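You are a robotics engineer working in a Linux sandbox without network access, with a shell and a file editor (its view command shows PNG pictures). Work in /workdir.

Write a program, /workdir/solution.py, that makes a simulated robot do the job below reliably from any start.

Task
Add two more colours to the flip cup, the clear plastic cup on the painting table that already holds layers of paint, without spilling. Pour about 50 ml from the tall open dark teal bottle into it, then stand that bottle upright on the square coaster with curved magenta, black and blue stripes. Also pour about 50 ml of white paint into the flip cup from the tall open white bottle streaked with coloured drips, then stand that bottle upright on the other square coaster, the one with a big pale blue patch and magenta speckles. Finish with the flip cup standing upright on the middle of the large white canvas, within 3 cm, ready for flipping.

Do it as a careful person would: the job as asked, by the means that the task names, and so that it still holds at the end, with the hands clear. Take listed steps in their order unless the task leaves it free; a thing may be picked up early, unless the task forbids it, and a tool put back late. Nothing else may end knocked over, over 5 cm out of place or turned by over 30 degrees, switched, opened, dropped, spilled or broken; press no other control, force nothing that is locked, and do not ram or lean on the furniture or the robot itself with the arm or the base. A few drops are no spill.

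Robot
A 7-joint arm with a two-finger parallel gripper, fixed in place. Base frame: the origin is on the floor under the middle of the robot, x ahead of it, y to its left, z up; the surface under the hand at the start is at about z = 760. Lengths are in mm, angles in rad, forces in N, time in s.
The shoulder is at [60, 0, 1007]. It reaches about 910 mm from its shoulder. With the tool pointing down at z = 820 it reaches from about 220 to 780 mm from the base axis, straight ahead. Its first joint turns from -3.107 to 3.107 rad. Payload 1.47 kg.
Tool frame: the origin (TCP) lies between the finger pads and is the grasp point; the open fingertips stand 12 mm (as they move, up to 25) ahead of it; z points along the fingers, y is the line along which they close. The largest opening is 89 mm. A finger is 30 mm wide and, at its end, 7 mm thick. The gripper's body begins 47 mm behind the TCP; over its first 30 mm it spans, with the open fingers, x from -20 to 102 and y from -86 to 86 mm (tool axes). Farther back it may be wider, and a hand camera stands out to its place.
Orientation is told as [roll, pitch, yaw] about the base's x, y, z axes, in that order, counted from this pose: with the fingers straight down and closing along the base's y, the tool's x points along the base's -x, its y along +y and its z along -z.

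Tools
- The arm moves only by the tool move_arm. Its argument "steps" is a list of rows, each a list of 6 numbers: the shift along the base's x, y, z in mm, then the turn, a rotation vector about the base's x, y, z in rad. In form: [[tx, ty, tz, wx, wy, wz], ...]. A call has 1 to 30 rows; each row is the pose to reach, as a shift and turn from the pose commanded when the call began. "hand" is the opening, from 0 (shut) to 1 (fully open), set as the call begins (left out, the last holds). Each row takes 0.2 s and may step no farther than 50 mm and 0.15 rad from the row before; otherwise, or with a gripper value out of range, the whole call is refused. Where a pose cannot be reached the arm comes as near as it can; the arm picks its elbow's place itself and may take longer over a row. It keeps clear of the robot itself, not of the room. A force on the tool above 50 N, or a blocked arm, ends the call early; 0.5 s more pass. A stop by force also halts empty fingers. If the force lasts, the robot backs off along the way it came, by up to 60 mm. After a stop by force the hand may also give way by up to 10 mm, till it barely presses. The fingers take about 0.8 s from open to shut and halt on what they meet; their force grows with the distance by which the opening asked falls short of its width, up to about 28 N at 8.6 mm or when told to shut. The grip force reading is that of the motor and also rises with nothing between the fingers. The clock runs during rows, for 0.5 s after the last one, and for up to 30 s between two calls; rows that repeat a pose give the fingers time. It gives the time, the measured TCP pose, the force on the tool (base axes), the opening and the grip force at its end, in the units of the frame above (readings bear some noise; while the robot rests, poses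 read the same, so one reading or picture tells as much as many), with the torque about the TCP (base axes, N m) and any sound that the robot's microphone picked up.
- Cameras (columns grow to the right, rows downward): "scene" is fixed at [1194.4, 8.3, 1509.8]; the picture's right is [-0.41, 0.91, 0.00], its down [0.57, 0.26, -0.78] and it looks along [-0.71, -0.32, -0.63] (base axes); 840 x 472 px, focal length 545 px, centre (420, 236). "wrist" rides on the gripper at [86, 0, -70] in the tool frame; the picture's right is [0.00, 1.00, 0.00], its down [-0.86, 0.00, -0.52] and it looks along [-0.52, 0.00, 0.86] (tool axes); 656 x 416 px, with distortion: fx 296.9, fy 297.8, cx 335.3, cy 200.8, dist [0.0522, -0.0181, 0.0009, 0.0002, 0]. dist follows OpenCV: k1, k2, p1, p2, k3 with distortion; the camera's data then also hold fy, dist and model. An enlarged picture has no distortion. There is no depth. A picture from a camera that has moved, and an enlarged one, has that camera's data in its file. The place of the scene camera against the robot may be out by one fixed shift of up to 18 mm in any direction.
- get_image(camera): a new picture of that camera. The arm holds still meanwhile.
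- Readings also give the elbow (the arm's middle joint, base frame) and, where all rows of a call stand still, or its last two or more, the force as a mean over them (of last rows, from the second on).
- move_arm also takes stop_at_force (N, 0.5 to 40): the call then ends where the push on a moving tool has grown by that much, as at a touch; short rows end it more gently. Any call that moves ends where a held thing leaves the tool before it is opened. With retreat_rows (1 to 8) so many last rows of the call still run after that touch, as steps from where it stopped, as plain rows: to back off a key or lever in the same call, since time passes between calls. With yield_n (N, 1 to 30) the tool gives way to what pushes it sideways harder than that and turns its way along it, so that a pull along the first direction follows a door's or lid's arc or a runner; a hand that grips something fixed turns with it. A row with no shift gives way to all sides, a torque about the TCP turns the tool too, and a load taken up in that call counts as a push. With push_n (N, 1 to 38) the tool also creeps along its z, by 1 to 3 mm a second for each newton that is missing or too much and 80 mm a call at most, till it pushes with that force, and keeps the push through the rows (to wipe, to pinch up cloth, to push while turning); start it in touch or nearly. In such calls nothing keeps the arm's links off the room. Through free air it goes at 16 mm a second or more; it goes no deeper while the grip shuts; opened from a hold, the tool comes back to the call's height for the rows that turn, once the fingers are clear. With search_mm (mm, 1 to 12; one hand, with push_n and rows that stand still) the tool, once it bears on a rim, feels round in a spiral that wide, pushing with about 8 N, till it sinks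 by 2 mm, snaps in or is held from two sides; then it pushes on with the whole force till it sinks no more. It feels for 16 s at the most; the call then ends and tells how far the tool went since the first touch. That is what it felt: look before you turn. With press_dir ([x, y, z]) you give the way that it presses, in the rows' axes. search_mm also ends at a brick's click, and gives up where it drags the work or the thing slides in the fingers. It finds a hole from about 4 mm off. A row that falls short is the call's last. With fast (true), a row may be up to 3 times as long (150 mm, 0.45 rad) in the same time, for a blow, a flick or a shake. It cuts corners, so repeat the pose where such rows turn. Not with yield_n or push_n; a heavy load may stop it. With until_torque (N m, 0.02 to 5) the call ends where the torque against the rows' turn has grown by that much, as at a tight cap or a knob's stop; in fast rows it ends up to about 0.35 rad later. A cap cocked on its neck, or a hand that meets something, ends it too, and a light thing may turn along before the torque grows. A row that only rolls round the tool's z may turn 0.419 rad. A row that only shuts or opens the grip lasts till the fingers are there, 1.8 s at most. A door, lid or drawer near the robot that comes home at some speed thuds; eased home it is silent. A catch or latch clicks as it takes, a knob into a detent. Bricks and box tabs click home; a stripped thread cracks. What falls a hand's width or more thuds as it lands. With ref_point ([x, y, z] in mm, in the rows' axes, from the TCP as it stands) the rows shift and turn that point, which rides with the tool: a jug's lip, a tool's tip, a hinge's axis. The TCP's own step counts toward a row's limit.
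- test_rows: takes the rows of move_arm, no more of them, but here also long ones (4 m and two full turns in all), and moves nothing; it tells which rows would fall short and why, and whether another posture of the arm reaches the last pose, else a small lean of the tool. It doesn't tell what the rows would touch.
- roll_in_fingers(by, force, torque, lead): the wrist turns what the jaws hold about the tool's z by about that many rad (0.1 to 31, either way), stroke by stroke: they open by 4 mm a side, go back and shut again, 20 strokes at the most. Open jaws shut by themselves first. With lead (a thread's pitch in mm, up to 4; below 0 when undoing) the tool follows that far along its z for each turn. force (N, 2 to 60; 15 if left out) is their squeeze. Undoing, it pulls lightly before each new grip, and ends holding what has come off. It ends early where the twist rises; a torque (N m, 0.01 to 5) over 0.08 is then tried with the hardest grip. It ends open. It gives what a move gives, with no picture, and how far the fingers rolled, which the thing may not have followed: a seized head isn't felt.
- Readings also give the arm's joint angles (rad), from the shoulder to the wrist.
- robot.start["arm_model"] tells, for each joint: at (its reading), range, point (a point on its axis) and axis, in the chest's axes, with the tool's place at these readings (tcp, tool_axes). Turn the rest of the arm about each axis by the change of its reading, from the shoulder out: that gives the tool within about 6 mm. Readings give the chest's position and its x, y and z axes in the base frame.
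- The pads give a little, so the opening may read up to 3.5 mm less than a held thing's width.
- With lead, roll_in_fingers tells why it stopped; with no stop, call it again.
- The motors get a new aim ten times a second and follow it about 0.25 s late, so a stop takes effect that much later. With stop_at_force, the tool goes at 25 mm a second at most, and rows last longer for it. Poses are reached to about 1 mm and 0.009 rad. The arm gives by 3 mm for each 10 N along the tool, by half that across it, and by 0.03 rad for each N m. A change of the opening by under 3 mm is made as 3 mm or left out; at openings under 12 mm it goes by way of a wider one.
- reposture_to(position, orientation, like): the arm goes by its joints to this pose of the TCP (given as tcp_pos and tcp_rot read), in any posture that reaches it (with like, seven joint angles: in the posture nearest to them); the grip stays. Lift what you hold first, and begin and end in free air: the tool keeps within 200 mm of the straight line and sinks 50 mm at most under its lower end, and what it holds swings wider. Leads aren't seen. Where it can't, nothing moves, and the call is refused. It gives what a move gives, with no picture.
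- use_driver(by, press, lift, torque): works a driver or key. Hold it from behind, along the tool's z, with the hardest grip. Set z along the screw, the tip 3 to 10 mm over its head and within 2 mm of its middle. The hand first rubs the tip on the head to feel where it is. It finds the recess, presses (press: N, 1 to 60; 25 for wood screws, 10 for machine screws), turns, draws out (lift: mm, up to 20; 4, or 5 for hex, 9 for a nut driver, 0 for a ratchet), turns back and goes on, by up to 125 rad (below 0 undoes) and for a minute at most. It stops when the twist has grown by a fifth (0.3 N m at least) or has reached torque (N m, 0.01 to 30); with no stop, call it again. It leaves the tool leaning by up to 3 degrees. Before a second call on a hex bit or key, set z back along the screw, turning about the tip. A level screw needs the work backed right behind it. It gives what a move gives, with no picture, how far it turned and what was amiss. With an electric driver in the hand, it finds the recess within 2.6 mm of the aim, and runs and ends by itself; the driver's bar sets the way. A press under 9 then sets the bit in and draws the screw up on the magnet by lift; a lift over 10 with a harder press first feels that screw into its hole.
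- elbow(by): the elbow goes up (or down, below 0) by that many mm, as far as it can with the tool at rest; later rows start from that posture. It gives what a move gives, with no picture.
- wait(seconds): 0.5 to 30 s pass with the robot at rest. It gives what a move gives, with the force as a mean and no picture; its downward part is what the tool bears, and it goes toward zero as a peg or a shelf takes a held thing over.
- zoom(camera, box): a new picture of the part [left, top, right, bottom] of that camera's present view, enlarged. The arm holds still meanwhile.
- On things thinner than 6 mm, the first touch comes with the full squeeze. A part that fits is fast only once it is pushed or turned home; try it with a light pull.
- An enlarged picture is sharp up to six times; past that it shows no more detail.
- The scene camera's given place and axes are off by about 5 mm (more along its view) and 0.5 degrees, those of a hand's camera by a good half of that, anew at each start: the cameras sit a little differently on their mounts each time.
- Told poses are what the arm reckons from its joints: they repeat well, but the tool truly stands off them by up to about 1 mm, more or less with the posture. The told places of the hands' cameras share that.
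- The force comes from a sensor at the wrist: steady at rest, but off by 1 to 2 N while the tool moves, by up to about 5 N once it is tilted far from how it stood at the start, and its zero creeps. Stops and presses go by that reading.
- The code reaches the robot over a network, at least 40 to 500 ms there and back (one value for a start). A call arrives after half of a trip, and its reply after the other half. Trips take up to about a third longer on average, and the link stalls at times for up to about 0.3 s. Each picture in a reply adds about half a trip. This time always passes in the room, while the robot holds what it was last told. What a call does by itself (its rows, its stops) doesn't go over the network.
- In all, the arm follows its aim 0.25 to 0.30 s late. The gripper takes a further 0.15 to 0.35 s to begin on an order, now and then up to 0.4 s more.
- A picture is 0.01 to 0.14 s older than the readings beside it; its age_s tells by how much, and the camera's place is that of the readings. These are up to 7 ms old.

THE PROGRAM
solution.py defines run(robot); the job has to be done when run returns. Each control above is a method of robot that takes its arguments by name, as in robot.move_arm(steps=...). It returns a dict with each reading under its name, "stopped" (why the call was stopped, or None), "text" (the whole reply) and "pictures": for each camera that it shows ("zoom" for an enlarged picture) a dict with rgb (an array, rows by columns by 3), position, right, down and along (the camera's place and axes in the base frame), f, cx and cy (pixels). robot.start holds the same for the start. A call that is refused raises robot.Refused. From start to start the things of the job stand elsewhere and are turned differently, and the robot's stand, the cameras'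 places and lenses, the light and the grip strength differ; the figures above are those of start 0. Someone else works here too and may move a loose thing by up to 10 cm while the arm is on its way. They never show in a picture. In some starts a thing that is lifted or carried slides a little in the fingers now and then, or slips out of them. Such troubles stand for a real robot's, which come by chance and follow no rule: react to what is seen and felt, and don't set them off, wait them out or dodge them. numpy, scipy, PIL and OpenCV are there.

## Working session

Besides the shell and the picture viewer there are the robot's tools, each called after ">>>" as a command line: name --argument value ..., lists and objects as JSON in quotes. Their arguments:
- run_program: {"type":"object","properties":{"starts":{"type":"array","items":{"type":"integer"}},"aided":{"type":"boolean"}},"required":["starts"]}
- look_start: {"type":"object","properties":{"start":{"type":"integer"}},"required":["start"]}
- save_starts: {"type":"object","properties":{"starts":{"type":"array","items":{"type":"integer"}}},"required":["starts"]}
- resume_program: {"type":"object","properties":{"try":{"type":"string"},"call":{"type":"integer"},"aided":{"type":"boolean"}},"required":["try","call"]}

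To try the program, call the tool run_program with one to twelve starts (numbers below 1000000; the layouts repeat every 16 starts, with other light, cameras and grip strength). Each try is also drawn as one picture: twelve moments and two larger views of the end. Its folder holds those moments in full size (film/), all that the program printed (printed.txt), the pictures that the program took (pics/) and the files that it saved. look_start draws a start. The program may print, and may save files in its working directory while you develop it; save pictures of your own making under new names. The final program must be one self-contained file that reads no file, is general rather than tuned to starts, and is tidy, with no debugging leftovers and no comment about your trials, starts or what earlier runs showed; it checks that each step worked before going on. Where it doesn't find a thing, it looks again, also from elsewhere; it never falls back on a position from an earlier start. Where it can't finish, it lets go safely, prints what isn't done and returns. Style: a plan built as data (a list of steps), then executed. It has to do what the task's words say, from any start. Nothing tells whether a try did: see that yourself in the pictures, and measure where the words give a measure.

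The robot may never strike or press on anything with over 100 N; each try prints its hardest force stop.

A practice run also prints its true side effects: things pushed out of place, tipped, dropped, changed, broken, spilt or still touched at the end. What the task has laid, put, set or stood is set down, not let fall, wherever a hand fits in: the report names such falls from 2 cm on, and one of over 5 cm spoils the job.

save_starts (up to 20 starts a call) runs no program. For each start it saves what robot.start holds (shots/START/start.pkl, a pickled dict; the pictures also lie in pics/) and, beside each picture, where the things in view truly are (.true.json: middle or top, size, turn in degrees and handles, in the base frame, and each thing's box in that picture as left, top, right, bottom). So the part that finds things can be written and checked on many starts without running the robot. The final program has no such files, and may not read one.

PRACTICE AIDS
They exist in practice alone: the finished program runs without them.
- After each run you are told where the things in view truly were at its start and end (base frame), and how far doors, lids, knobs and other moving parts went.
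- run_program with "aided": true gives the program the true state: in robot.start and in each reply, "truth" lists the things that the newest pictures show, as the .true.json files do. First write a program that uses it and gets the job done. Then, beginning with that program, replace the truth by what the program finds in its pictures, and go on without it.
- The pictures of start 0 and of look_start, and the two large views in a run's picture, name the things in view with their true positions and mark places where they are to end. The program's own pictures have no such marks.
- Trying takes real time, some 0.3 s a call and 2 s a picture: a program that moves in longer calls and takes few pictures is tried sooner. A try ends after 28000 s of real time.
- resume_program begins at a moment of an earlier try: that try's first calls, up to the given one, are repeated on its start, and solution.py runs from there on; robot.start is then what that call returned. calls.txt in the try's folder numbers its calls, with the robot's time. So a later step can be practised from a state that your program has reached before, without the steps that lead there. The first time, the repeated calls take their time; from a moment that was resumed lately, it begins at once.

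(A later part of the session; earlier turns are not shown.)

```bash
cd /workdir; cat src/p2_vision.py; cat src/p3_drive.py
```

```text
# ---------------------------------------------------------------- outlines in pictures

SEEN, PAINT_SEEN = 0.3, 0.35
CIRCLE = heading(np.linspace(0, 2 * np.pi, 60, endpoint=False))
SQUARE = np.concatenate([np.array([(0.5, t, 0) for t in np.linspace(-0.47, 0.47, 15)]) @ turn(k * np.pi / 2 * UP).T
                         for k in range(4)])


class Sight:
    """A view, the part of it that nothing known hides, and its edges, blurred and sharp."""

    def __init__(self, view, open_to=None):
        self.view = view
        self.open_to = np.ones(view.image.shape[:2], np.float32) if open_to is None else open_to
        self.edges = [self.edge_field(sigma) for sigma in (2.0, 1.0)]

    def edge_field(self, sigma):
        """For each pixel the direction of the edge through it as a doubled angle, long where the edge is clear."""
        image = blur(np.log(self.view.image + 20), sigma)
        gx, gy = (cv2.Sobel(image, cv2.CV_32F, *order, scale=sigma / 8) for order in ((1, 0), (0, 1)))
        xx, yy, xy = ((a * b).mean(2) for a, b in ((gx, gx), (gy, gy), (gx, gy)))
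        strength = np.sqrt(xx + yy) + 1e-6
        scale = self.open_to / (strength * (strength + 0.02))
        return np.dstack([(yy - xx) * scale, -2 * xy * scale])

    def shows(self, points):
        return self.view.sample(self.open_to, points) > 0.99

    def along_edges(self, outlines, sharp):
        """For each point of closed lines, how well the line runs along an edge there."""
        pixels = self.view.project(outlines)
        tangent = (np.roll(pixels, -1, -2) - np.roll(pixels, 1, -2)) @ (1, 1j)
        doubled = (tangent / (np.abs(tangent) + 1e-9)) ** 2
        found = self.view.sample(self.edges[sharp], outlines)
        return found[..., 0] * doubled.real + found[..., 1] * doubled.imag

    def paint_edge(self, centres, radii):
        """For each point of level circles, how much darker it is just inside than anywhere just outside."""
        pixel = max(0.5, np.linalg.norm(centres[0] - self.view.position) / self.view.focal[0])
        red = np.log(self.view.image[..., 0] + 15)
        inside, *outside = (self.view.sample(red, centres[:, None] + (radii + k * pixel)[:, None, None] * CIRCLE)
                            for k in (-1, 1, 2.4, 3.8))
        return np.clip(np.min(outside, 0) - inside, 0, 0.8)


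def pooled(sights, outlines, measure):
    """The mean of a measure over those points of each outline that are in view; lower where few are."""
    total, seen = np.zeros((2, len(outlines)))
    for sight in sights:
        near = sight.shows(outlines[:, ::10]).any(1)
        if near.any():
            shown = sight.shows(outlines[near])
            total[near] += (measure(sight, near) * shown).mean(1)
            seen[near] += shown.mean(1)
    return total / np.maximum(seen, 0.35 + 0.1 * len(sights))


def outline_score(sights, outlines, sharp):
    return pooled(sights, outlines, lambda sight, near: sight.along_edges(outlines[near], sharp))


def lattice(*axes):
    """All combinations of steps, each axis given as (reach, step)."""
    steps = [np.arange(-reach, reach + step / 2, step) for reach, step in axes]
    return np.stack(np.meshgrid(*steps, indexing="ij"), -1).reshape(-1, len(axes))


def around(point, reach, step):
    return point + lattice((reach, step), (reach, step), (0, 1))


def peaks(places, scores, apart, count):
    """The best places that lie apart from each other."""
    scores, found = scores.copy(), []
    while len(found) < count and np.isfinite(scores).any():
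        found.append(places[scores.argmax()])
        scores[apart_by(places, found[-1]) < apart] = -np.inf
    return found


# ---------------------------------------------------------------- the vessels

def rim_of(name):
    height, radius = VESSELS[name].rim
    return radius * CIRCLE + height * UP


def paint_level(sights, foot):
    """How clearly the edge of the paint shows in a cup that stands about there, how high it is, and the cup's foot."""
    centre = foot + 75 * UP
    for reach, step, span, rung in ((3, 1, 32, 1.6), (1, 0.25, 2.4, 0.4), (0.2, 0.1, 0.6, 0.1)):
        centres = centre + lattice((reach, step), (reach, step), (span, rung))
        radii = VESSELS[CUP].radius(centres[:, 2] - foot[2])
        scores = pooled(sights, centres[:, None] + radii[:, None, None] * CIRCLE,
                        lambda sight, near: sight.paint_edge(centres[near], radii[near]))
        centre = centres[scores.argmax()]
    return scores.max(), centre[2] - foot[2], np.append(centre[:2], foot[2])


def find_paint(sight, foot):
    """The paint level of a cup within reach of a place, found without its rim, which glare may hide."""
    centres = foot + 73 * UP + lattice((110, 2.5), (110, 2.5), (15, 6))
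    radii = VESSELS[CUP].radius(centres[:, 2] - foot[2])
    scores = outline_score([sight], centres[:, None] + radii[:, None, None] * CIRCLE, False)
    feet = [foot] + [np.append(centre[:2], foot[2]) for centre in peaks(centres, scores, 4, 8)]
    return max((paint_level([sight], foot) for foot in feet), key=lambda found: found[0])


def like_flip_cup(sights, foot):
    """From 0 to 1, how far a cup there lets the light table show through its wall and holds paint."""
    wall = foot + (VESSELS[CUP].radius(108) * CIRCLE + 108 * UP)[None]
    light = [sight.view.sample(sight.view.image, wall)[sight.shows(wall), 1]
             / np.percentile(sight.view.image[::8, ::8], 80) for sight in sights]
    clear = np.clip((np.percentile(np.concatenate(light + [[0]]), 60) - 0.35) / 0.2, 0, 1)
    return clear * min(1, 0.3 + 3 * paint_level(sights, foot)[0])


def marks_score(name, sights, feet):
    """How well the ribs, the streaks and the shoulder of a bottle show at each place."""
    height, radius, side, sense = np.array(VESSELS[name].marks).T[..., None]
    total, seen = np.zeros((2, len(feet)))
    for sight in sights:
        half = heading(bearing(sight.view.position - feet[0]) + np.linspace(-1.3, 1.3, 24))
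        arcs = feet[:, None] + ((radius * side)[..., None] * half + height[..., None] * UP).reshape(-1, 3)
        shown = sight.shows(arcs)
        total += (sight.along_edges(arcs, True) * shown * np.repeat(sense, len(half))).mean(1)
        seen += shown.mean(1)
    return total / np.maximum(seen, 0.5)


def vessel_score(name, sights, feet):
    score = np.maximum(0, outline_score(sights, feet[:, None] + rim_of(name), True))
    return np.sqrt(score * np.maximum(0, marks_score(name, sights, feet))) if VESSELS[name].marks else score


def find_vessel(name, sights, feet):
    """Where among the given places a vessel most likely stands, as (score, foot)."""
    found = [(0.0, None)]
    for foot in peaks(feet, outline_score(sights, feet[:, None] + rim_of(name), False), 9, 8):
        for reach, step in ((4, 1), (0.75, 0.25)):
            near = around(foot, reach, step)
            scores = vessel_score(name, sights, near)
            foot = near[scores.argmax()]
        found.append((scores.max() * (like_flip_cup(sights, foot) if name == CUP else 1), foot))
    return max(found, key=lambda pair: pair[0])


def find_again(name, sights, layout, margin):
    """Where a vessel is now, as (score, foot); a new place has to fit better than its last one by a margin."""
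    last = layout.places[name]
    feet = around(last, 125, 2.5)
    away = apart_by(feet, last)
    feet = feet[(layout.gap(feet + 100 * UP, name) > 15) & (away > 8) & (away < 120)]
    here, there = find_vessel(name, sights, around(last, 3, 1.5)), find_vessel(name, sights, feet)
    return there if there[0] > here[0] + margin else here


def without_vessel(open_to, view, name):
    """The open part of a view, told in a vessel's frame, less what the vessel hides."""
    vessel, hidden = VESSELS[name], np.zeros(open_to.shape, np.uint8)
    rings = np.array([(radius + 3) * CIRCLE + height * UP for height, radius in vessel.outline])
    pixels = view.project(rings).astype(np.int32)
    for pair in zip(pixels, pixels[1:]):
        cv2.fillConvexPoly(hidden, cv2.convexHull(np.concatenate(pair)), 1)
    return open_to * (hidden == 0)


class Hold:
    """How the top of a vessel looks as it is gripped, for telling later how it has slid and swung in the fingers.

    Its views are told in the tool's frame. A shift is (up, ahead, swing between the pads); only the tapered cup
    creeps ahead.
    """

    BOTTLE_SEARCH = (((18, 0.7), (0, 1), (0.26, 0.007)), ((1, 0.25), (0, 1), (0.01, 0.0025)))
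    CUP_SEARCH = (((18, 1.5), (24, 1.2), (0.32, 0.08)), ((2, 0.5), (2, 0.5), (0.08, 0.01)))

    def __init__(self, grip, view):
        vessel = VESSELS[grip.name]
        height, radius = vessel.rim
        parts = [(160, [(radius + out) * CIRCLE + height * UP for out in np.arange(-2, 1.6, 0.7)])]
        self.search, self.lever = self.CUP_SEARCH, height - grip.offset[2]
        if grip.name != CUP:
            far_side = heading(np.linspace(-1.5, 1.5, 24))
            inner_neck = [(radius - 0.7) * far_side + h * UP for h in np.arange(height - 25, height - 8)]
            shoulder = [-vessel.radius(h) * far_side + h * UP for h in np.arange(height - 45, height, 2.5)]
            parts += [(100, inner_neck), (160, shoulder)]
            self.search, self.lever = self.BOTTLE_SEARCH, 0.0
        edges, clearest = self.edges(view), []
        for count, bands in parts:
            points = (np.concatenate(bands) - grip.offset) @ grip.axes
            clearest.append(points[np.argsort(-np.linalg.norm(edges(points[None])[0], axis=1))[:count:2]])
        self.grip, self.points, self.shift = grip, np.concatenate(clearest), np.zeros(3)
        self.pattern = edges(self.points[None])[0]

    @property
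    def slide(self):
        return -self.shift[0]

    @staticmethod
    def edges(view):
        """A function that tells, for points, how the edge there runs and which side of it is the brighter."""
        small = view.shrunk(4)
        brightness = blur(np.log(small.image.mean(2) + 20), 1.0)
        slope = np.dstack([cv2.Sobel(brightness, cv2.CV_32F, *order, scale=1 / 8) for order in ((1, 0), (0, 1))])
        both = np.dstack([Sight(small).edges[True], slope / (np.linalg.norm(slope, axis=2, keepdims=True) + 0.02)])
        return lambda points: small.sample(both, points)

    def motions(self, shifts):
        """The moves and turns in the tool's frame for some shifts."""
        swings = turn(shifts[:, 2:] * (0, 1, 0))
        return (swings @ (shifts[:, :2] @ self.grip.axes[[2, 0]])[..., None])[..., 0], swings

    def measure(self, view):
        """The grip as it now is; a change counts only if it fits clearly better than none."""
        edges, best = self.edges(view), self.shift - (10, 0, 0)
        for steps in self.search:
            changes = lattice(*steps)
            changes[:, 1] += self.lever * changes[:, 2]
            tries = best + changes
            found = edges(place_points(*self.motions(tries), self.points))
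            scores = (found * self.pattern).sum((1, 2)) / (self.pattern ** 2).sum()
            best = tries[(scores - np.abs(tries - self.shift) @ (0.005, 0.012, 0.3)).argmax()]
        (move,), (swing,) = self.motions(best[None])
        self.shift, axes = best, self.grip.axes @ swing.T
        return Grip(self.grip.name, self.grip.offset - axes @ move, axes)


# ---------------------------------------------------------------- the coasters and the canvas

def on_squares(poses, points):
    """Points of a level thing at each of its poses, given as (x, y, z, turn)."""
    return place_points(poses[:, :3], turn(poses[:, 3:] * UP), points)


def shades(image):
    """Brightness and two colour differences, on a scale that the strength of the light only shifts."""
    red, green, blue = np.moveaxis(np.log(image + 15), -1, 0)
    return np.stack([0.3 * green, red - green, blue - green], -1)


class Stand:
    """A flat place that a vessel is to stand on, at a pose (x, y, z, turn)."""

    SURE = 0.6

    def __init__(self, pose):
        self.pose = pose

    def fit(self, _sights):
        """A function that scores poses against the sights; a spot on the table has nothing to be known by."""
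        return lambda poses: np.zeros(len(poses))

    def search(self, fit, shift, spin):
        """The best score and pose within a shift and a turn, each given as (reach, step)."""
        pose = self.pose
        for shift, spin in ((shift, spin), ((4, 1), (0.08, 0.02))):
            poses = pose + lattice(shift, shift, (0, 1), spin)
            scores = np.concatenate([fit(part) for part in np.array_split(poses, len(poses) // 1000 + 1)])
            pose = poses[scores.argmax()]
        return scores.max(), pose

    def follow(self, sights):
        """Takes a new pose if the sights show the thing clearly somewhere else."""
        fit = self.fit(sights)
        (here, _), (there, pose) = self.search(fit, (2, 2), (0, 1)), self.search(fit, (120, 5), (0.6, 0.12))
        if there > max(self.SURE, here + 0.1):
            self.pose = pose


class Canvas(Stand):
    """It is known again by its edges."""

    def __init__(self, corners):
        super().__init__(np.append(corners.mean(0), 0))
        self.corners = corners - self.pose[:3]

    def fit(self, sights):
        edge = legs([*self.corners, self.corners[0]], (20,) * 4)
        coarse = [Sight(sight.view.shrunk(2)) for sight in sights]
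        return lambda poses: outline_score(coarse, on_squares(poses, edge), False)


class Coaster(Stand):
    """It is known again by its painted pattern."""

    SURE, SPOTS = 0.85, lattice((45, 7.5), (45, 7.5), (0, 1))

    def __init__(self, pose, image, sheet):
        super().__init__(pose)
        self.pattern = sheet.read(shades(blur(image, 2.5 / sheet.cell)), on_squares(pose[None], self.SPOTS))[0]

    def fit(self, sights):
        sheet = Sheet.around(self.pose, 220, 2.0)
        points = sheet.points(COASTER_TOP)
        layers = [(shades(blur(sight.view.sample(sight.view.image, points), 1.2)), grow(sight.shows(points), -2))
                  for sight in sights]
        return lambda poses: np.max([self.likeness(*layer, sheet, poses) for layer in layers], 0)

    def likeness(self, image, shown, sheet, poses):
        """How well the pattern fits at each pose, less where little of it shows."""
        points = on_squares(poses, self.SPOTS)
        weights = sheet.read(shown, points)[..., None]
        count = weights.sum(1, keepdims=True) + 1e-3
        x, y = ((v - (v * weights).sum(1, keepdims=True) / count) * weights
                for v in (sheet.read(image, points), self.pattern))
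        alike = (x * y).sum((1, 2)) / np.sqrt((x * x).sum((1, 2)) * (y * y).sum((1, 2)) + 1e-3)
        return alike * np.minimum(1, 2 * count.ravel() / len(self.SPOTS)) ** 0.5


def tints(image, bare):
    """How much redder and how much bluer than the bare table a picture from above is."""
    return np.moveaxis(shades(blur(image * (image[bare].mean() / np.median(image[bare], 0)), 0.8)), -1, 0)[1:]


def find_coasters(sights, image, sheet, bare):
    """The flat squares painted in magenta and pale blue; the speckled one is blue in the middle, the other not."""
    red, blue = tints(image, bare)
    magenta = np.clip(np.minimum(red, blue) / 0.12, 0, 1) * bare
    pale_blue = np.clip((np.minimum(0, blue) - red) / 0.10, 0, 1) * bare
    both = np.sqrt(blur(magenta, 25 / sheet.cell) * blur(pale_blue, 25 / sheet.cell))
    painted, bluer = blur(np.maximum(magenta, pale_blue), 6 / sheet.cell), blur(pale_blue - magenta, 14 / sheet.cell)
    found = []
    for place in peaks(sheet.points(COASTER_TOP)[::3, ::3].reshape(-1, 3), both[::3, ::3].ravel(), 80, 6):
        pose = np.append(place, 0)
        for sharp, shift, spin in ((False, (28, 4), (0.8, 0.1)), (True, (3, 0.75), (0.075, 0.025))):
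            near = pose + lattice(shift, shift, (0, 1), spin)
            inside = sheet.read(painted, on_squares(near, 0.8 * COASTER_SIDE * SQUARE)).mean(-1)
            scores = outline_score(sights, on_squares(near, COASTER_SIDE * SQUARE), sharp) * inside
            pose = near[scores.argmax()]
        found.append((scores.max() * np.sqrt(sheet.read(both, pose)), pose))
    coasters = {}
    for score, pose in sorted(found, key=lambda pair: -pair[0]):
        name = SPECKLED if sheet.read(bluer, pose) > 0 else STRIPED
        if score > 0.06 and name not in coasters and all(apart_by(pose, c.pose) > 90 for c in coasters.values()):
            coasters[name] = Coaster(pose, image, sheet)
    return coasters


def white_face(image, cell, raised_there):
    """The brightest large plain patch of a picture from above, with its duller parts where they are known raised."""
    whiteness = image.min(2)
    plain = ndimage.minimum_filter(ndimage.median_filter(whiteness, 3), int(100 / cell))
    middle = ndimage.minimum_filter(plain, int(120 / cell)).argmax()
    white = whiteness > np.where(raised_there, 0.62, 0.86) * ndimage.maximum_filter(plain, int(240 / cell)).flat[middle]
    labels, _ = ndimage.label(grow(grow(ndimage.binary_fill_holes(white), -int(30 / cell)), int(30 / cell)))
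    return labels == labels.flat[middle]


def find_canvas(sights, clouds, surfaces, sheet):
    """The corners of the top of the large, raised, white rectangle, or None."""
    patch = white_face(mosaic(sights, clouds, sheet, TABLE + 100), sheet.cell, False)
    points = np.concatenate([cloud.image[::4, ::4].reshape(-1, 3) for cloud in clouds])
    points = points[(points[:, 2] > TABLE + 10) & (points[:, 2] < TABLE + 150)]
    points = points[sheet.read(patch, points)]
    if len(points) < 200:
        return None
    top = np.median(points[:, 2])
    fine = Sheet.around(sheet.points(top)[patch].mean(0), 440, 4.0)
    level = grow(grow(np.abs(surfaces + TABLE - top) < 14, 4), -4)
    face = white_face(mosaic(sights, clouds, fine, top), fine.cell, sheet.read(level, fine.points(top)))
    hull = cv2.convexHull(np.argwhere(face).astype(np.float32))
    box = cv2.minAreaRect(hull)
    if cv2.contourArea(hull) < 0.92 * np.prod(box[1]) or not 200 < min(box[1]) * fine.cell < 700:
        return None
    return fine.at(cv2.boxPoints(box), top)


class Survey:
    """What pairs of views from above show of the table."""

    def __init__(self, views, open_to):
        self.sights = [Sight(view, open_to) for view in views[::2]]
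        self.clouds = [stereo(a, b, open_to) for a, b in zip(views[::2], views[1::2])]
        self.middle = np.mean([view.position for view in views], 0)
        self.sheet = Sheet.around(self.middle, 850, Clutter.CELL)
        self.surfaces, self.unseen = relief(self.clouds, self.sheet)
        self.fine = Sheet.around(self.middle, 700, 2.0)
        self.image = mosaic(self.sights, self.clouds, self.fine, COASTER_TOP)
        flat = grow(grow(self.surfaces >= 0, 5), -5) & (np.maximum(self.surfaces, self.unseen) < 30)
        self.bare = self.sheet.read(flat, self.fine.points(TABLE)) & (self.image.min(2) > 0)

    def vessel(self, name, others):
        """Where a vessel stands on the table, away from the other ones, or None."""
        if name == CUP:
            likely = (self.surfaces >= 40) & (self.surfaces <= 130)
            likely = grow(likely & ~grow(grow(likely, -6), 7), 1)
        else:
            likely = grow((self.surfaces >= 170) & (self.surfaces <= 260), 1)
            likely = grow(grow(likely, -3), 1)
        for place in others:
            likely &= apart_by(self.sheet.points(TABLE), place) > 60
        if not likely.any():
            return None
        feet = around(self.sheet.points(TABLE)[likely][:, None], 3.3, 3.3).reshape(-1, 3)
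        score, foot = find_vessel(name, self.sights, feet)
        return foot if score > SEEN else None

    def clearings(self):
        """Spots with nothing but the light table around them, not even a wooden stick."""
        red, blue = tints(self.image, self.bare)
        wood = grow(grow((red > 0.08) & (blue < -0.08), -2), 3)
        light = blur(self.image.mean(2), 12) > 0.55 * np.median(self.image[self.bare])
        low = self.sheet.read(self.surfaces < 20, self.fine.points(TABLE))
        spots = grow(self.bare & low, -28) & ~grow(wood, 20) & light
        return self.fine.points(TABLE)[::10, ::10][spots[::10, ::10]]

    def coasters(self):
        return find_coasters(self.sights, self.image, self.fine, self.bare) if self.bare.any() else {}

    def canvas(self):
        corners = find_canvas(self.sights, self.clouds, self.surfaces, self.sheet)
        return None if corners is None else Canvas(corners)

    def clutter(self, places, canvas, arm):
        """All that stands or may stand on the table, but for the job's vessels and the robot."""
        heights, points = np.maximum(self.surfaces, self.unseen), self.sheet.points(TABLE)
        corners = on_squares(canvas.pose[None], canvas.corners)[0]
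        cells = np.round((corners[:, 1::-1] - self.sheet.corner[::-1]) / self.sheet.cell).astype(np.int32)
        face = cv2.fillConvexPoly(np.zeros(self.sheet.shape, np.uint8), cells, 1) > 0
        heights = np.where(face, np.maximum(canvas.pose[2] - TABLE, self.unseen * ~grow(face, -2)), heights)
        for name, place in places.items():
            distance, floor = apart_by(points, place), max(0, place[2] - COASTER_TOP)
            reach = {TEAL: 54, WHITE: 54, CUP: 62}.get(name, 50)
            tall = (distance < 68) & (heights > 180) & (name in (TEAL, WHITE))
            heights = np.where((distance < reach) | tall, floor, heights)
        heights[apart_by(points, arm.shoulder) < 165] = 0
        return Clutter(self.sheet.corner, heights)

# ---------------------------------------------------------------- moving the robot

class Driver:
    """Sends motions to the robot and keeps its newest readings."""

    OPEN = 89.0

    def __init__(self, robot):
        self.robot, self.reading = robot, robot.start
        self.aim = self.tool()

    def tool(self):
        turned = Rotation.from_euler("xyz", self.reading["tcp_rot"]).as_matrix()
        return np.array(self.reading["tcp_pos"]), turned @ TOOL_DOWN

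    @property
    def q(self):
        return np.array(self.reading["joint angles"])

    @property
    def width(self):
        return self.reading["gripper_width"]

    def send(self, positions, axes, **options):
        """One call through the given tool poses; tells why it stopped, if it did."""
        rows = np.column_stack([positions - self.aim[0], turn_vector(axes @ self.aim[1].T)])
        self.reading = self.robot.move_arm(steps=rows.tolist(), **options)
        astray = np.linalg.norm(self.tool()[0] - positions[-1]) > 6
        stopped = self.reading["stopped"] or ("fell short" if astray else None)
        self.aim = self.tool() if stopped else (positions[-1], axes[-1])
        return stopped

    def glide(self, positions, axes, step=28.0, swing=0.08, **options):
        """Moves smoothly from the present aim through a chain of tool poses."""
        positions = np.vstack([self.aim[0], positions])
        turns = Rotation.from_matrix(np.concatenate([self.aim[1][None], axes]))
        spans = np.maximum(np.linalg.norm(np.diff(positions, axis=0), axis=1) / step,
                           (turns[1:] * turns[:-1].inv()).magnitude() / swing)
        marks = np.append(0, np.cumsum(spans + 1e-6))
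        calls = int(marks[-1] / 26) + 1
        for part in range(calls):
            rows = int(marks[-1] / calls) + 4
            pace = np.minimum(1, np.minimum(np.arange(1, rows + 1), np.arange(rows, 0, -1)) / 3)
            at = np.minimum(marks[-1], (part + np.cumsum(pace) / pace.sum()) * marks[-1] / calls)
            path = np.column_stack([np.interp(at, marks, column) for column in positions.T])
            stopped = self.send(path, Slerp(marks, turns)(at).as_matrix(), **options)
            if stopped:
                return stopped
        return None

    def go(self, positions, axes, **pace):
        stopped = self.glide(positions, axes, **pace)
        if stopped:
            raise Trouble(f"the arm did not get there: {stopped}")

    def shift(self, by):
        self.go((self.aim[0] + by)[None], self.aim[1][None])

    def hand(self, width, rows=7):
        self.send(np.tile(self.aim[0], (rows, 1)), np.tile(self.aim[1], (rows, 1, 1)), hand=width / self.OPEN)

    def reposture(self, position, axes, like):
        """Goes to a tool pose by the joints; tells whether the arm found a way."""
        angles = Rotation.from_matrix(axes @ TOOL_DOWN).as_euler("xyz")
        try:
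            self.reading = self.robot.reposture_to(position=position.tolist(), orientation=angles.tolist(),
                                                   like=like.tolist())
        except self.robot.Refused:
            return False
        self.aim = self.tool() if self.reading["stopped"] else (position, axes)
        if self.reading["stopped"]:
            raise Trouble(f"the arm did not get there: {self.reading['stopped']}")
        return True

    def weigh(self, seconds):
        """The mean downward force on the tool."""
        self.reading = self.robot.wait(seconds=seconds)
        return -self.reading["mean force"][2]


class Eyes:
    """Takes pictures and takes the errors of the cameras' mounts out of them."""

    ENLARGE = 2.4

    def __init__(self, robot, tool):
        self.robot, self.errors, self.past_fingers = robot, {}, None
        self.whole_scene = View.of(robot.start["pictures"]["scene"])
        self.mount = View.of(robot.start["pictures"]["wrist"]).within(*tool)

    def raw(self):
        return View.of(self.robot.get_image(camera="wrist")["pictures"]["wrist"])

    def calibrate(self, views):
        """Learns the mounts' errors and where the fingers show from raw views of the table; gives the views put right."""
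        brightest = blur(np.percentile([view.image.mean(2) for view in views], 90, axis=0).astype(np.float32), 1.5)
        self.past_fingers = (~grow(brightest < 0.5 * np.median(brightest), 4)).astype(np.float32)
        masks = [self.past_fingers] * len(views[::2]) + [Sight(self.whole_scene).open_to]
        sheet = Sheet.around(self.whole_scene.hit(UP, TABLE), 750, 2.5)
        self.errors["wrist"], self.errors["scene"] = mount_errors(views[::2] + [self.whole_scene], masks, sheet)
        return [view.corrected(self.errors["wrist"]) for view in views]

    def wrist(self):
        return self.raw().corrected(self.errors["wrist"])

    def in_hand(self, view):
        """A wrist view told in the tool's frame."""
        return replace(self.mount.corrected(self.errors["wrist"]), image=view.image)

    def close_up(self, camera, whole, point):
        size = np.array(whole.image.shape[1::-1])
        half = size / (2 * self.ENLARGE)
        middle = np.clip(whole.project(point), half, size - half)
        reply = self.robot.zoom(camera=camera, box=np.round([middle - half, middle + half]).ravel().tolist())
        return View.of(reply["pictures"]["zoom"]).corrected(self.errors[camera])

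    def scene(self, point):
        return self.close_up("scene", self.whole_scene, point)
```

```bash
cd /workdir; cat src/p0_head.py; cat mock.py; cat ed.py; cat data.py
```

```text
"""Pour two paints into the flip cup, stand the bottles on their coasters, stand the cup on the canvas.

Lengths are in mm, angles in rad, forces in N, volumes in ml, all in the robot's base frame.
"""
import contextlib
import itertools
from dataclasses import dataclass, field, replace

import cv2
import numpy as np
from scipy import ndimage, optimize
from scipy.spatial.transform import Rotation, Slerp

TEAL, WHITE, CUP = "teal bottle", "white bottle", "flip cup"
STRIPED, SPECKLED, CANVAS, CLEARING = "striped coaster", "speckled coaster", "canvas", "clear spot"


@dataclass(frozen=True)
class Step:
    action: str
    thing: str = ""
    goal: str = ""
    amount: float = 0.0

    def remedy(self):
        """The steps that lead up to this one again once it has failed and the hand is empty."""
        steps = [Step("survey"), Step("make room"), Step("pick", self.thing), Step("stand", self.thing, self.goal)]
        return steps[:{"survey": 0, "make room": 1, "pick": 2, "pour": 3, "stand": 3, "inspect": 4}[self.action]]

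    def __str__(self):
        words = (self.action, self.amount and f"{self.amount:.0f} ml from", self.thing, self.goal and f"-> {self.goal}")
        return " ".join(word for word in words if word)


PLAN = [
    Step("survey"),
    Step("make room"),
    Step("pick", TEAL),
    Step("pour", TEAL, CUP, 50),
    Step("stand", TEAL, STRIPED),
    Step("pick", WHITE),
    Step("pour", WHITE, CUP, 50),
    Step("stand", WHITE, SPECKLED),
    Step("pick", CUP),
    Step("stand", CUP, CANVAS),
    Step("inspect", TEAL, STRIPED),
    Step("inspect", WHITE, SPECKLED),
    Step("inspect", CUP, CANVAS),
]

TABLE = 760.0
SAFE_HEIGHT, HUB_HEIGHT = TABLE + 310, TABLE + 450
COASTER_SIDE, COASTER_TOP = 100.0, TABLE + 7
LOOK_TILT, LOOK_LIFT, LAST_TILT = 0.6, 150.0, 1.82
HOVER = 35.0
UP = np.array([0.0, 0.0, 1.0])
TOOL_DOWN = np.diag([-1.0, 1.0, -1.0])
CAMERA_ON_TOOL = np.array([86.0, 0.0, -70.0])


class Trouble(Exception):
    """A step did not work."""


class Hopeless(Exception):
    """A step did not work, and would not if it were tried again."""


@dataclass(frozen=True)
class Vessel:
    """A round thing: its outline and its rim as (height, radius), and where it is gripped.

    Its marks are half circles (height, radius, 1 on the near side or -1 on the far one,
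    1 where edges run along it or -1 where streaks cross it).
    """
    outline: tuple
    rim: tuple
    grip_height: float
    grip_short: float
    marks: tuple = ()
    usual_brim_tilt: float = 0.0

    @property
    def height(self):
        return self.outline[-1][0]

    @property
    def mouth(self):
        return self.outline[-1][1]

    def radius(self, height):
        return np.interp(height, *zip(*self.outline))

    def brim_tilt(self, weight):
        """About the tilt at which the paint reaches the lip of a bottle of that weight."""
        return self.usual_brim_tilt - 0.045 * (np.clip(weight, 4.0, 5.2) - 4.5)


VESSELS = {
    TEAL: Vessel(((0, 40), (195, 40), (225, 22), (245, 22)), (244.5, 20.2), 160, 8,
                 ((238, 22, 1, 1), (197, 40, 1, 1), (197, 40, -1, 1)), 1.5),
    WHITE: Vessel(((0, 40), (195, 40), (228, 15), (245, 15)), (244.5, 13.5), 160, 8,
                  ((238.5, 15.3, 1, 1), (234.5, 15.3, 1, 1), (222, 21, 1, -1), (209, 30, 1, -1), (197, 40, -1, 1)), 1.56),
    CUP: Vessel(((0, 29), (120, 44), (124, 46.5)), (122.5, 45.5), 68, 14),
}


def cup_volume(level):
    """How much paint fills the cup, inside its wall, to a level."""
    low, high = VESSELS[CUP].radius([0, level]) - 1
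    return np.pi / 3000 * level * (low ** 2 + low * high + high ** 2)
import sys,os,pickle,glob,time
os.makedirs('/tmp/mock',exist_ok=True)
src=open('/workdir/solution.py').read(); exec(compile(src,'solution.py','exec'))
d=sys.argv[1]; st=pickle.load(open('/workdir/'+d+'/state.pkl','rb')); n=int(d.split('start')[1])%16
start=pickle.load(open(f'/workdir/shots/{n}/start.pkl','rb')); os.chdir('/tmp/mock'); open('log.txt','w')
rng=np.random.default_rng(0)
class R:
    class Refused(Exception): pass
    def __init__(s):
        s.start=start; s.arm=Arm(start); s.q=np.array(start['joint angles']); s.p=np.array(start['tcp_pos']); s.a=Rotation.from_euler('xyz',start['tcp_rot']).as_matrix()@TOOL_DOWN
        s.mount=View.of(start['pictures']['wrist']).within(s.p,s.a); s.clock=0; s.w=89; s.places=dict(st[4]); s.held=None; s.out={TEAL:0,WHITE:0,CUP:0}
    def tick(s,T):
        s.clock+=T
        if s.held in (TEAL,WHITE):
            t=np.arccos((s.a@Grip.usual(s.held).axes.T)[2,2])
            for _ in range(10): s.out[s.held]+=1400*max(0,t-(1.52 if s.held==TEAL else 1.55)-s.out[s.held]/2000)**2*T/10
    def rd(s,stopped=None):
        f=[0,0,-4.5 if s.held else 0]
        return {'clock':s.clock,'tcp_pos':list(s.p),'tcp_rot':list(Rotation.from_matrix(s.a@TOOL_DOWN).as_euler('xyz')),'joint angles':list(s.q),'gripper_width':s.w,'grasp_force':12 if s.held else 0,'stopped':stopped,'mean force':f,'wrist_force':f}
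    def move_arm(s,steps,hand=None,stop_at_force=None):
        steps=np.array(steps); assert 1<=len(steps)<=30; dd=np.diff(np.vstack([np.zeros(6),steps]),axis=0); assert np.linalg.norm(dd[:,:3],axis=1).max()<=50 and np.linalg.norm(dd[:,3:],axis=1).max()<=0.15,dd
        if hand is not None:
            if hand<0.85 and not s.held: s.held=min(s.places,key=lambda n:apart_by(s.places[n],s.p)); s.w=75
            elif hand>0.95:
                if s.held: s.places[s.held]=Grip.usual(s.held).pose(s.p,s.a)[:3]
                s.held=None; s.w=89
        p,a=s.p,s.a; s.tick(0.3)
        for r in steps:
            s.p,s.a=p+r[:3],turn(r[3:])@a; q,ok=s.arm.follow(s.q[None],s.p[None],s.a[None],4); s.q=q[0]; s.tick(0.2)
            if not ok[0]: print('unreached',s.p)
            if stop_at_force:
                foot=Grip.usual(s.held).pose(s.p,s.a)[:3]; top=max([TABLE]+[v['pose'][2] for v in st[5].values() if apart_by(v['pose'],foot)<50])
                if foot[2]<top: s.p=s.p+(top-foot[2])*UP; return s.rd('force')
        s.tick(0.8); return s.rd()
    def reposture_to(s,position,orientation,like): s.q=np.array(like); s.p=np.array(position); s.a=Rotation.from_euler('xyz',orientation).as_matrix()@TOOL_DOWN; s.tick(3); return s.rd()
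    def wait(s,seconds): s.tick(seconds+0.6); return s.rd()
    def pic(s,c):
        p=dict(start['pictures'][c])
        if c=='wrist': ax=s.a@s.mount.axes; p.update(position=s.p+s.a@s.mount.position,right=ax[:,0],down=ax[:,1],along=ax[:,2])
        return p
    def get_image(s,camera): return {'pictures':{camera:s.pic(camera)}}
    def zoom(s,camera,box): return {'pictures':{'zoom':s.pic(camera)}}
r=R()
def cal(s,v): s.errors,s.past_fingers=st[0],st[1]; return v
Eyes.calibrate=cal
Survey=lambda *a:None
def learn(j,_):
    j.layout=Layout(Clutter(st[2],st[3]),dict(r.places)); j.planner.aloft.known=j.layout; j.clearings=np.array([[400,y,760.] for y in range(-300,300,30)])
    for n,v in st[5].items(): o=object.__new__(Canvas if n==CANVAS else Coaster); vars(o).update(v); j.stands[n]=o
    return []
Job.learn=learn
find_again=lambda name,s,l,m:(0.6,r.places[name].copy())
paint_level=lambda s,f:(0.6,optimize.brentq(lambda h:cup_volume(h)-205-r.out[TEAL]-r.out[WHITE],0,200),r.places[CUP].copy())
find_paint=paint_level
if 'G' in globals(): wrap(globals(),'paint_level',lambda r,*a: setattr(G,'level',r))
if len(sys.argv)>2: exec(sys.argv[2])
run(r); print(r.out,r.places,r.clock)
def edit(p):
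    global s,path
    path='/workdir/src/'+p+'.py'; s=open(path).read()
def sub(a,b,cnt=1):
    global s
    assert s.count(a)>=1,a
    s=s.replace(a,b,cnt); open(path,'w').write(s)
def between(a,b): i=s.index(a); return s[i:s.index(b,i)]
import json,glob,time,pickle,os
from util import loadpic
from PIL import Image
for f in ['p0_head','p1_motion','p2_camera','p2_relief','p2_vision']:
    if os.path.exists(f'/workdir/src/{f}.py'): exec(compile(open(f'/workdir/src/{f}.py').read(),f,'exec'))
np.set_printoptions(precision=2,suppress=True,linewidth=200)
def loadrun(d):
    L=json.load(open(f'{d}/log.json')); fs=sorted(glob.glob(f'{d}/pics/*.png'))[2:]
    for l,f in zip(L,fs): l['file']=f
    return L
def V(l): return View.of(loadpic(l['file'] if isinstance(l,dict) else l))
def save(im,f='pics/a.png'): Image.fromarray(np.clip(im,0,255).astype(np.uint8)).save(f)
def grid(ims,cols):
    ims=list(ims); ims+=[ims[0]*0]*(-len(ims)%cols); return np.vstack([np.hstack(ims[i:i+cols]) for i in range(0,len(ims),cols)])
RUNS=[f'runs/010_start{s}' for s in (0,2,3,4,5,6,7,8,9,10,12,13)]+['runs/009_start1']
def survey(d):
    L=loadrun(d); e,s,op=pickle.load(open(f'{d}/cal.pkl','rb')); vs=[V(l).corrected(e) for l in L if l['tag']=='survey']; sc=V(f'{d}/pics/000_scene.png').corrected(s)
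    T={}
    for l in L:
        if l['tag']=='survey':
            for k,t in l['truth'].items(): T.setdefault(k,np.array(t.get('centre',t.get('top')),float))
    return vs+[sc],[op]*len(vs)+[np.ones(sc.rgb.shape[:2],np.float32)],T,L
NAMES={TEAL:'teal paint bottle',WHITE:'white paint bottle',CUP:'flip cup',STRIPED:'magenta and black coaster',SPECKLED:'pale blue and magenta coaster',CANVAS:'large canvas face'}
RUNS2=sorted(glob.glob('runs/011_*'))
def survey2(d):
    L=loadrun(d); e,s,op=pickle.load(open(f'{d}/cal.pkl','rb')); vs=[V(l).corrected(e) for l in L if l['tag']=='survey']; sc=V(f'{d}/pics/000_scene.png').corrected(s)
    T=json.load(open(f'{d}/truth.json')); return vs,op,sc,T
def P(T,n): t=T[NAMES.get(n,n)]; return np.array(t.get('centre',t.get('top')),float)
def rel(d):
    cl,corner,lo,hi=pickle.load(open(f'{d}/rel.pkl','rb')); return [View(np.dstack([c[0].astype(np.float32)]*3),*c[1:],np.zeros(5)) for c in cl],Sheet(corner,lo.shape,10.),lo,hi
def plot(series,xr,yr,size=(600,300)):
    im=np.full((size[1],size[0],3),255,np.uint8); cols=[(200,0,0),(0,140,0),(0,0,220),(200,120,0),(140,0,140),(0,140,140)]
    for x in np.linspace(*xr,6): u=int((x-xr[0])/(xr[1]-xr[0])*(size[0]-1)); cv2.line(im,(u,0),(u,size[1]),(220,220,220)); cv2.putText(im,'%g'%x,(u+2,size[1]-4),0,.4,(0,0,0))
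    for y in np.linspace(*yr,5): u=int((1-(y-yr[0])/(yr[1]-yr[0]))*(size[1]-1)); cv2.line(im,(0,u),(size[0],u),(220,220,220)); cv2.putText(im,'%.2g'%y,(2,u+12),0,.4,(0,0,0))
    for k,(x,y) in enumerate(series):
        p=np.column_stack([(np.array(x)-xr[0])/(xr[1]-xr[0])*size[0],(1-(np.array(y)-yr[0])/(yr[1]-yr[0]))*size[1]]); cv2.polylines(im,[np.round(np.nan_to_num(p)).astype(np.int32)],False,cols[k%6],1,cv2.LINE_AA)
    return im
def pic(d,n):
    return sorted(glob.glob(f'{d}/pics/*.png'),key=lambda f:int(os.path.basename(f).split('_')[0]))[n+1]
def state(d): return pickle.load(open(f'{d}/state.pkl','rb'))
def holds(d):
    W=json.load(open(f'{d}/weights.json')); out=[]
    for t,s,w,tilt in W:
        if tilt>1:
            if not out or abs(out[-1][0]-tilt)>1e-3: out.append([tilt,[],[]])
            out[-1][1].append(t); out[-1][2].append(w)
    return out
def showholds(d):
    for tilt,t,w in holds(d): print('%.3f t%.1f %6.1f |'%(tilt,t[0],-w[0]/PAINT_WEIGHT),*['%.0f'%((w[0]-x)/PAINT_WEIGHT) for x in w[1:]],'  dt %.2f'%(np.diff(t).mean() if len(t)>1 else 0))
def survey3(d,n=24):
    e,op=state(d)[:2]; f=f'/tmp/sv_{os.path.basename(d)}.pkl'
    S=Survey([V(pic(d,k)).corrected(e['wrist']) for k in range(1,n+1)],op); return S
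```

```bash
cd /workdir; ls runs | tail -8; for d in runs/017* runs/018* runs/019*; do echo == $d; cat $d/printed.txt | cut -c1-220; done; cat probe.py
```

```text
016_start79
016_start80
016_start81
016_start82
016_start83
017_start81
018_start81
019_start81
== runs/017_start81
88.8 [267.6, 624.3, 828.3]
79 (78.9, 0.0) (78.9, 0.1) [-1.6, 0.2, 1.2] None None
76 (76.6, 3.8) (76.6, 3.7) [-2.0, 0.3, 1.7] None None
73 (74.2, 8.5) (74.2, 8.5) [-2.0, 0.4, 1.9] None None
70 (72.9, 11.4) (72.9, 11.8) [-2.3, 0.2, 1.7] None None
67 (69.6, 10.3) (69.6, 9.8) [-1.9, -0.1, 4.0] None None
clock: 142.4
tcp_pos: [266.9, 624.4, 829.1]
tcp_rot: [0.007, 1.101, -2.998]
wrist_force: [-1.9, -0.1, 4.0]
mean force: [-1.87, -0.15, 4.07]
moment: [-0.11, 0.08, -0.11]
gripper_width: 69.6
grasp_force: 9.8
joint angles: [1.0, 0.965, 0.773, 1.573, -1.792, 1.543, 2.272]
elbow: [171.0, 241.0, 1142.9]
chest position: [-0.2, -0.1, 1007.0]
chest axes: [[1.0, 0.0, 0.0], [0.0, 1.0, 0.0001], [0.0, -0.0001, 1.0]]
== runs/018_start81
79 (78.9, 0.7) (78.9, 0.2) [-1.7, -0.4, 1.4] []
76 (76.6, 4.1) (76.6, 3.8) [-2.1, 0.2, 1.7] []
73 (75.2, 7.4) (74.9, 7.3) [-1.8, 0.3, 1.8] []
70 (72.3, 12.3) (72.3, 12.6) [-2.5, 1.1, 4.0] []
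67 (69.6, 10.6) (69.6, 10.5) [-1.9, 0.4, 4.1] ['heard: crackclock: 143.6']
64 (66.7, 13.7) (66.7, 13.6) [-2.6, -0.7, 4.8] []
61 (64.4, 14.7) (64.4, 15.1) [-2.4, 1.1, 4.0] []
58 (62.4, 15.5) (62.4, 16.4) [-2.3, 1.3, 4.3] []
55 (60.1, 21.0) (60.1, 20.7) [-2.6, -0.2, 4.8] []
== runs/019_start81
76.0: 76.6 3.6N  | 72.5: 74.9 9.5N  | 72.5: 74.9 9.5N 
77.0: 77.2 2.4N  | 71.5: 73.6 8.5N  | 71.5: 73.6 8.3N 
76.0: 75.9 1.9N  | 73.0: 73.9 5.7N  | 71.5: 73.3 9.0N  | 71.5: 73.3 8.8N 
76.0: 76.6 0.5N  | 71.0: 73.3 9.6N  | 71.0: 73.3 9.4N 
76.0: 76.6 0.5N  | 70.5: 72.3 9.9N  | 70.5: 72.3 10.6N 
76.0: 76.6 0.7N  | 70.0: 72.3 10.7N  | 70.0: 72.3 10.9N 
76.0: 76.6 0.7N  | 69.5: 71.9 8.6N  | 69.5: 71.9 8.9N 
76.0: 75.6 0.7N  | 69.0: 71.3 10.9N  | 69.0: 71.3 10.2N 
76.0: 75.9 0.0N  | 68.5: 71.3 11.5N  | 68.5: 71.3 11.9N 
76.0: 75.6 0.1N  | 68.0: 70.3 10.6N  | 68.0: 70.3 10.3N 
76.0: 75.9 0.0N  | 67.5: 70.3 11.7N  | 67.5: 70.3 11.7N 
76.0: 75.9 0.1N  | 67.0: 70.0 11.9N  | 67.0: 70.0 12.0N 
import numpy as np
def run(robot):
    d=np.array([13.,2,0]); d/=np.linalg.norm(d)
    def hand(w,n=5):
        r=robot.move_arm(steps=[[0]*6]*n,hand=w/89); return '%.1f: %.1f %.1fN %s'%(w,r['gripper_width'],r['grasp_force'],{k:v for k,v in r.items() if 'crack' in str(v) and k!='text'} or ('CRACK' if 'crack' in r['text'] else ''))
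    robot.move_arm(steps=[[*d*3,0,0,0]])
    for seq in ((76,72.5),(77,71.5),(76,73,71.5),(76,71),(76,70.5),(76,70),(76,69.5),(76,69),(76,68.5),(76,68),(76,67.5),(76,67)):
        out=[hand(w) for w in seq]; out.append(hand(seq[-1],8)); print(*out,sep=' | '); hand(83)
        if 'rack' in str(out).lower(): break
        robot.move_arm(steps=[[*d*.7,0,0,0]])
```

```bash
cd /workdir; for d in runs/016*; do echo == $d $(grep -c . $d/calls.txt); grep -n "hand" $d/calls.txt | cut -c1-150 | tail -12 | tr '\n' ';' | cut -c1-900; echo; done | head -60
```

```text
== runs/016_start72 289

== runs/016_start73 331

== runs/016_start74 272

== runs/016_start75 417

== runs/016_start76 56

== runs/016_start77 333

== runs/016_start78 380

== runs/016_start79 296

== runs/016_start80 386

== runs/016_start81 324

== runs/016_start82 369

== runs/016_start83 265
```

```bash
cd /workdir; head -80 runs/016_start81/calls.txt | tail -12; cat runs/016_start81/printed.txt; tail -40 runs/016_start81/calls.txt; grep -h -i "grip\|close\|hand(" runs/015*/log.txt 2>/dev/null | head -40
```

```text
69 116.2 s move_arm
70 116.4 s get_image
71 119.1 s move_arm
72 119.2 s get_image
73 122.8 s move_arm
74 124.5 s wait
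75 126.5 s move_arm
76 128.2 s move_arm
77 130.2 s move_arm
78 132.1 s move_arm
79 132.2 s get_image
80 134.1 s move_arm
done: survey
done: make room
done: pick flip cup
done: stand flip cup -> clear spot
done: pick teal bottle
the flip cup has gained 51 ml from the teal bottle
done: pour 50 ml from teal bottle -> flip cup
done: stand teal bottle -> striped coaster
done: pick white bottle
the flip cup has gained 48 ml from the white bottle
done: pour 50 ml from white bottle -> flip cup
done: stand white bottle -> speckled coaster
done: pick flip cup
done: stand flip cup -> canvas
done: inspect teal bottle -> striped coaster
done: inspect white bottle -> speckled coaster
done: inspect flip cup -> canvas
285 594.0 s move_arm
286 594.2 s get_image
287 596.1 s move_arm
288 597.8 s wait
289 597.9 s get_image
290 598.7 s get_image
291 599.7 s zoom
292 600.7 s zoom
293 601.7 s zoom
294 612.0 s move_arm
295 612.2 s get_image
296 613.6 s zoom
297 617.8 s move_arm
298 617.9 s get_image
299 618.7 s zoom
300 622.7 s move_arm
301 626.5 s move_arm
302 627.8 s move_arm
303 630.5 s move_arm
304 632.3 s move_arm
305 632.5 s get_image
306 634.9 s move_arm
307 635.1 s get_image
308 638.5 s zoom
309 644.3 s move_arm
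310 646.8 s reposture_to
311 647.0 s get_image
312 648.7 s move_arm
313 648.8 s get_image
314 649.9 s zoom
315 657.3 s reposture_to
316 657.4 s get_image
317 659.9 s move_arm
318 660.1 s get_image
319 661.0 s zoom
320 666.5 s reposture_to
321 666.6 s get_image
322 668.3 s move_arm
323 668.5 s get_image
324 671.3 s zoom
 139.2 p031 closed 79.6 20.8 [0.0, 1.0, 0.1]
 356.9 p068 closed 79.6 21.0 [-0.1, 0.3, 2.9]
 617.1 p110 closed 74.0 10.0 [-0.3, -0.2, 1.0]
 134.8 p032 closed 74.0 12.0 [-0.8, 0.8, 2.7]
 219.8 p052 closed 76.8 28.3 [-0.2, 3.1, 0.8]
 421.1 p093 closed 77.6 27.8 [0.8, 2.1, 0.6]
 643.8 p135 closed 74.4 12.7 [-0.6, 0.2, 2.7]
 152.8 p031 closed 78.8 27.8 [-1.1, 1.8, -0.4]
 210.7 p040 closed 78.8 28.1 [-0.9, 1.6, -0.5]
 429.7 p081 closed 79.1 27.8 [-0.2, -0.3, -0.9]
 866.8 p159 closed 78.8 28.2 [-1.1, -0.1, -0.6]
1217.0 p221 closed 79.4 27.5 [-0.4, 0.4, -0.7]
1546.4 p283 closed 78.0 28.1 [-0.5, 0.0, -1.0]
1691.7 p319 closed 79.1 27.4 [-0.5, 0.1, -1.1]
2045.2 p381 closed 78.4 27.7 [-0.7, -0.9, -0.9]
2416.1 p443 closed 77.7 27.7 [-1.0, -1.6, -0.5]
2805.2 p505 closed 77.3 27.6 [-0.7, -1.6, -0.8]
 136.2 p031 closed 77.9 27.0 [-0.4, 1.4, 0.5]
 428.9 p080 closed 77.3 27.0 [-0.7, 0.6, 0.4]
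 769.5 p139 closed 73.9 13.5 [-0.4, -0.1, 4.0]
 126.4 p032 closed 73.6 12.3 [-2.3, 1.0, 2.5]
 208.3 p052 closed 77.6 27.6 [3.5, 1.7, -2.4]
 410.3 p093 closed 79.2 27.5 [3.0, 0.7, -2.4]
 659.1 p139 closed 73.2 12.3 [-0.9, 0.5, 3.5]
 143.2 p032 closed 73.5 12.5 [-0.2, -1.1, 0.2]
 228.1 p052 closed 79.4 28.1 [0.5, -1.5, -1.9]
 481.7 p097 closed 78.4 27.6 [1.4, -1.5, -2.6]
 754.9 p143 closed 73.5 13.3 [0.1, -1.3, 0.0]
 139.7 p031 closed 79.5 27.8 [0.8, 0.4, -0.4]
 199.8 p040 closed 77.9 27.8 [0.4, 1.0, -0.5]
 442.4 p085 closed 77.5 27.8 [2.0, 1.2, -0.3]
 740.7 p139 closed 79.5 27.7 [2.1, 1.7, -0.5]
 965.3 p181 closed 73.6 13.1 [1.1, 0.7, 0.0]
 131.7 p031 closed 78.9 27.6 [1.1, -0.4, 0.2]
 350.5 p072 closed 78.5 27.5 [1.1, -0.9, 1.3]
 555.9 p110 closed 73.4 12.6 [2.4, -0.2, 1.6]
```

```bash
cd /workdir; cat src/dbg.py; ls runs/015_start* | head -30
```

```text
import json, time, pickle, traceback
NAMES={TEAL:'teal paint bottle',WHITE:'white paint bottle',CUP:'flip cup',STRIPED:'magenta and black coaster',SPECKLED:'pale blue and magenta coaster',CANVAS:'large canvas face'}
np.set_printoptions(precision=2,suppress=True,linewidth=200)
class G: clock=0; pic=0; T={}; job=None; weights=[]
def log(*a):
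    with open('log.txt','a') as f: print('%6.1f p%03d'%(G.clock,G.pic),*a,file=f)
def true(n):
    t=G.T.get(NAMES.get(n)); return None if t is None else np.array(t.get('centre',t.get('top')),float)
def err(n,p):
    t=true(n); return '' if t is None or p is None else 'err %s'%(np.array(p[:2])-t[:2]).round(1)
class Spy:
    def __init__(s,r): s.r=r; s.start=r.start; s.Refused=r.Refused; s.see(r.start)
    def see(s,x):
        G.clock=x.get('clock',G.clock)
        for t in x.get('truth',[]):
            n=t['name']; k='centre' if 'centre' in t else 'top'; held=G.job and G.job.load and NAMES[G.job.load.grip.name]==n
            if n in G.T and n in NAMES.values() and not held and np.linalg.norm(np.subtract(t[k],G.T[n][k]))>3: log('TRUTH MOVED',n,G.T[n][k],t[k],t.get('tilt'))
            G.T[n]=t
    def __getattr__(s,n):
        def f(**k):
            try: x=getattr(s.r,n)(**k)
            except s.Refused as e: log('REFUSED',n,str(e)[:150]); raise
            if n in('get_image','zoom'): G.pic+=1
            s.see(x)
            if x.get('stopped'): log('stopped',x['stopped'][:70],x['tcp_pos'],x['wrist_force'],x['gripper_width'])
            if x.get('sound') or x.get('sounds'): log('SOUND',x.get('sound'),x.get('sounds'))
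            return x
        return f
def wrap(owner,name,after):
    f=owner[name] if isinstance(owner,dict) else getattr(owner,name)
    def g(*a,**k):
        t=time.process_time(); r=f(*a,**k); G.dt=time.process_time()-t; after(r,*a,**k); return r
    owner.__setitem__(name,g) if isinstance(owner,dict) else setattr(owner,name,g)
def _fa(r,name,sights,layout,margin):
    log('find',name[:5],'scene' if margin>0.15 else 'wrist','%.2f'%r[0],'shift',None if r[1] is None else (r[1]-layout.places[name])[:2].round(1),err(name,r[1]))
wrap(globals(),'find_again',_fa)
wrap(Job,'__init__',lambda r,j,*a: setattr(G,'job',j))
def _learn(r,j,s):
    log('survey',len(s.sights),'missing',r,'errors',j.eyes.errors['wrist'],j.eyes.errors['scene'],'%.0fs'%G.dt)
    if not r:
        log(*[f'{n[:6]} {err(n,p)}' for n,p in {**j.layout.places,**{n:s.pose for n,s in j.stands.items()}}.items()])
        pickle.dump((j.eyes.errors,j.eyes.past_fingers,j.layout.clutter.corner[:2],j.layout.clutter.heights,j.layout.places,{n:vars(s) for n,s in j.stands.items()}),open('state.pkl','wb'))
wrap(Job,'learn',_learn)
wrap(Job,'make_room',lambda r,j,*a: log('make room',[str(s) for s in r],CLEARING in j.stands and j.stands[CLEARING].pose[:2]-j.layout.places[CUP][:2]))
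wrap(Planner,'plan',lambda r,p,acts,q,pose,g,L: log('plan',[a for a,_ in acts],g.name[:5],'cost %.1f e%d %.0fs'%(r['cost'],p.effort,G.dt),r.get('pour','')))
wrap(Job,'travel',lambda r,j,q: np.abs(j.driver.q-q).max()>0.1 and log('travel off',q,j.driver.q))
wrap(Planner,'confirms',lambda r,*a: r or log('not confirmed'))
G.found=[]
wrap(Stand,'search',lambda r,s,*a: G.found.append('%.2f %s'%(r[0],(r[1]-s.pose)[[0,1,3]])))
wrap(Job,'follow',lambda r,j,g,s: log('follow',g[:6],r.round(0),err(g,r),'%.0fs'%G.dt,*G.found[-2:]))
wrap(Hold,'measure',lambda r,h,v: log('hold',h.shift,'w',G.job.driver.width))
wrap(Job,'close',lambda r,j,n: log('closed',j.driver.width,j.driver.reading['grasp_force'],j.driver.reading['wrist_force']))
wrap(Vessel,'brim_tilt',lambda r,v,w: log('picked weight %.2f brim %.3f'%(w,r)))
wrap(Job,'lower',lambda r,j: log('lowered',j.pose()))
def _look(r,p):
    log('LEVEL',p.name[:5],'%.1f'%r,'score %.2f'%G.level[0],'cup',p.job.layout.places[CUP])
wrap(globals(),'paint_level',lambda r,*a: setattr(G,'level',r))
wrap(Pouring,'look',_look)
wrap(Pouring,'dose',lambda r,p,t,s: log('DOSE',p.name[:5],'tilt %.3f for %.1f brim %.3f'%(t,s,p.job.brim_tilts[p.name])))
wrap(Pouring,'tally',lambda r,p,e: e and log('GAIN %.1f expected %.1f total %.1f'%(r,e,p.job.poured[p.name])))
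wrap(Job,'let_go',lambda r,j: log('let go'))
_run,_print=run,print
def print(*a,**k):
    if 'file' in k: return _print(*a,**k)
    log('##',*a)
    if not str(a[0]).startswith('done'): _print(*a)
def run(robot):
    try: _run(Spy(robot))
    except Exception: log(traceback.format_exc()); raise
    _print('poured',{k[:5]:round(v) for k,v in G.job.poured.items()},'clock',G.clock)
runs/015_start64:
calls.txt
film
film.png
log.txt
pics
printed.txt
solution.py
state.pkl

runs/015_start65:
calls.txt
film
film.png
log.txt
pics
printed.txt
solution.py
state.pkl

runs/015_start66:
calls.txt
film
film.png
log.txt
pics
printed.txt
solution.py
state.pkl
```

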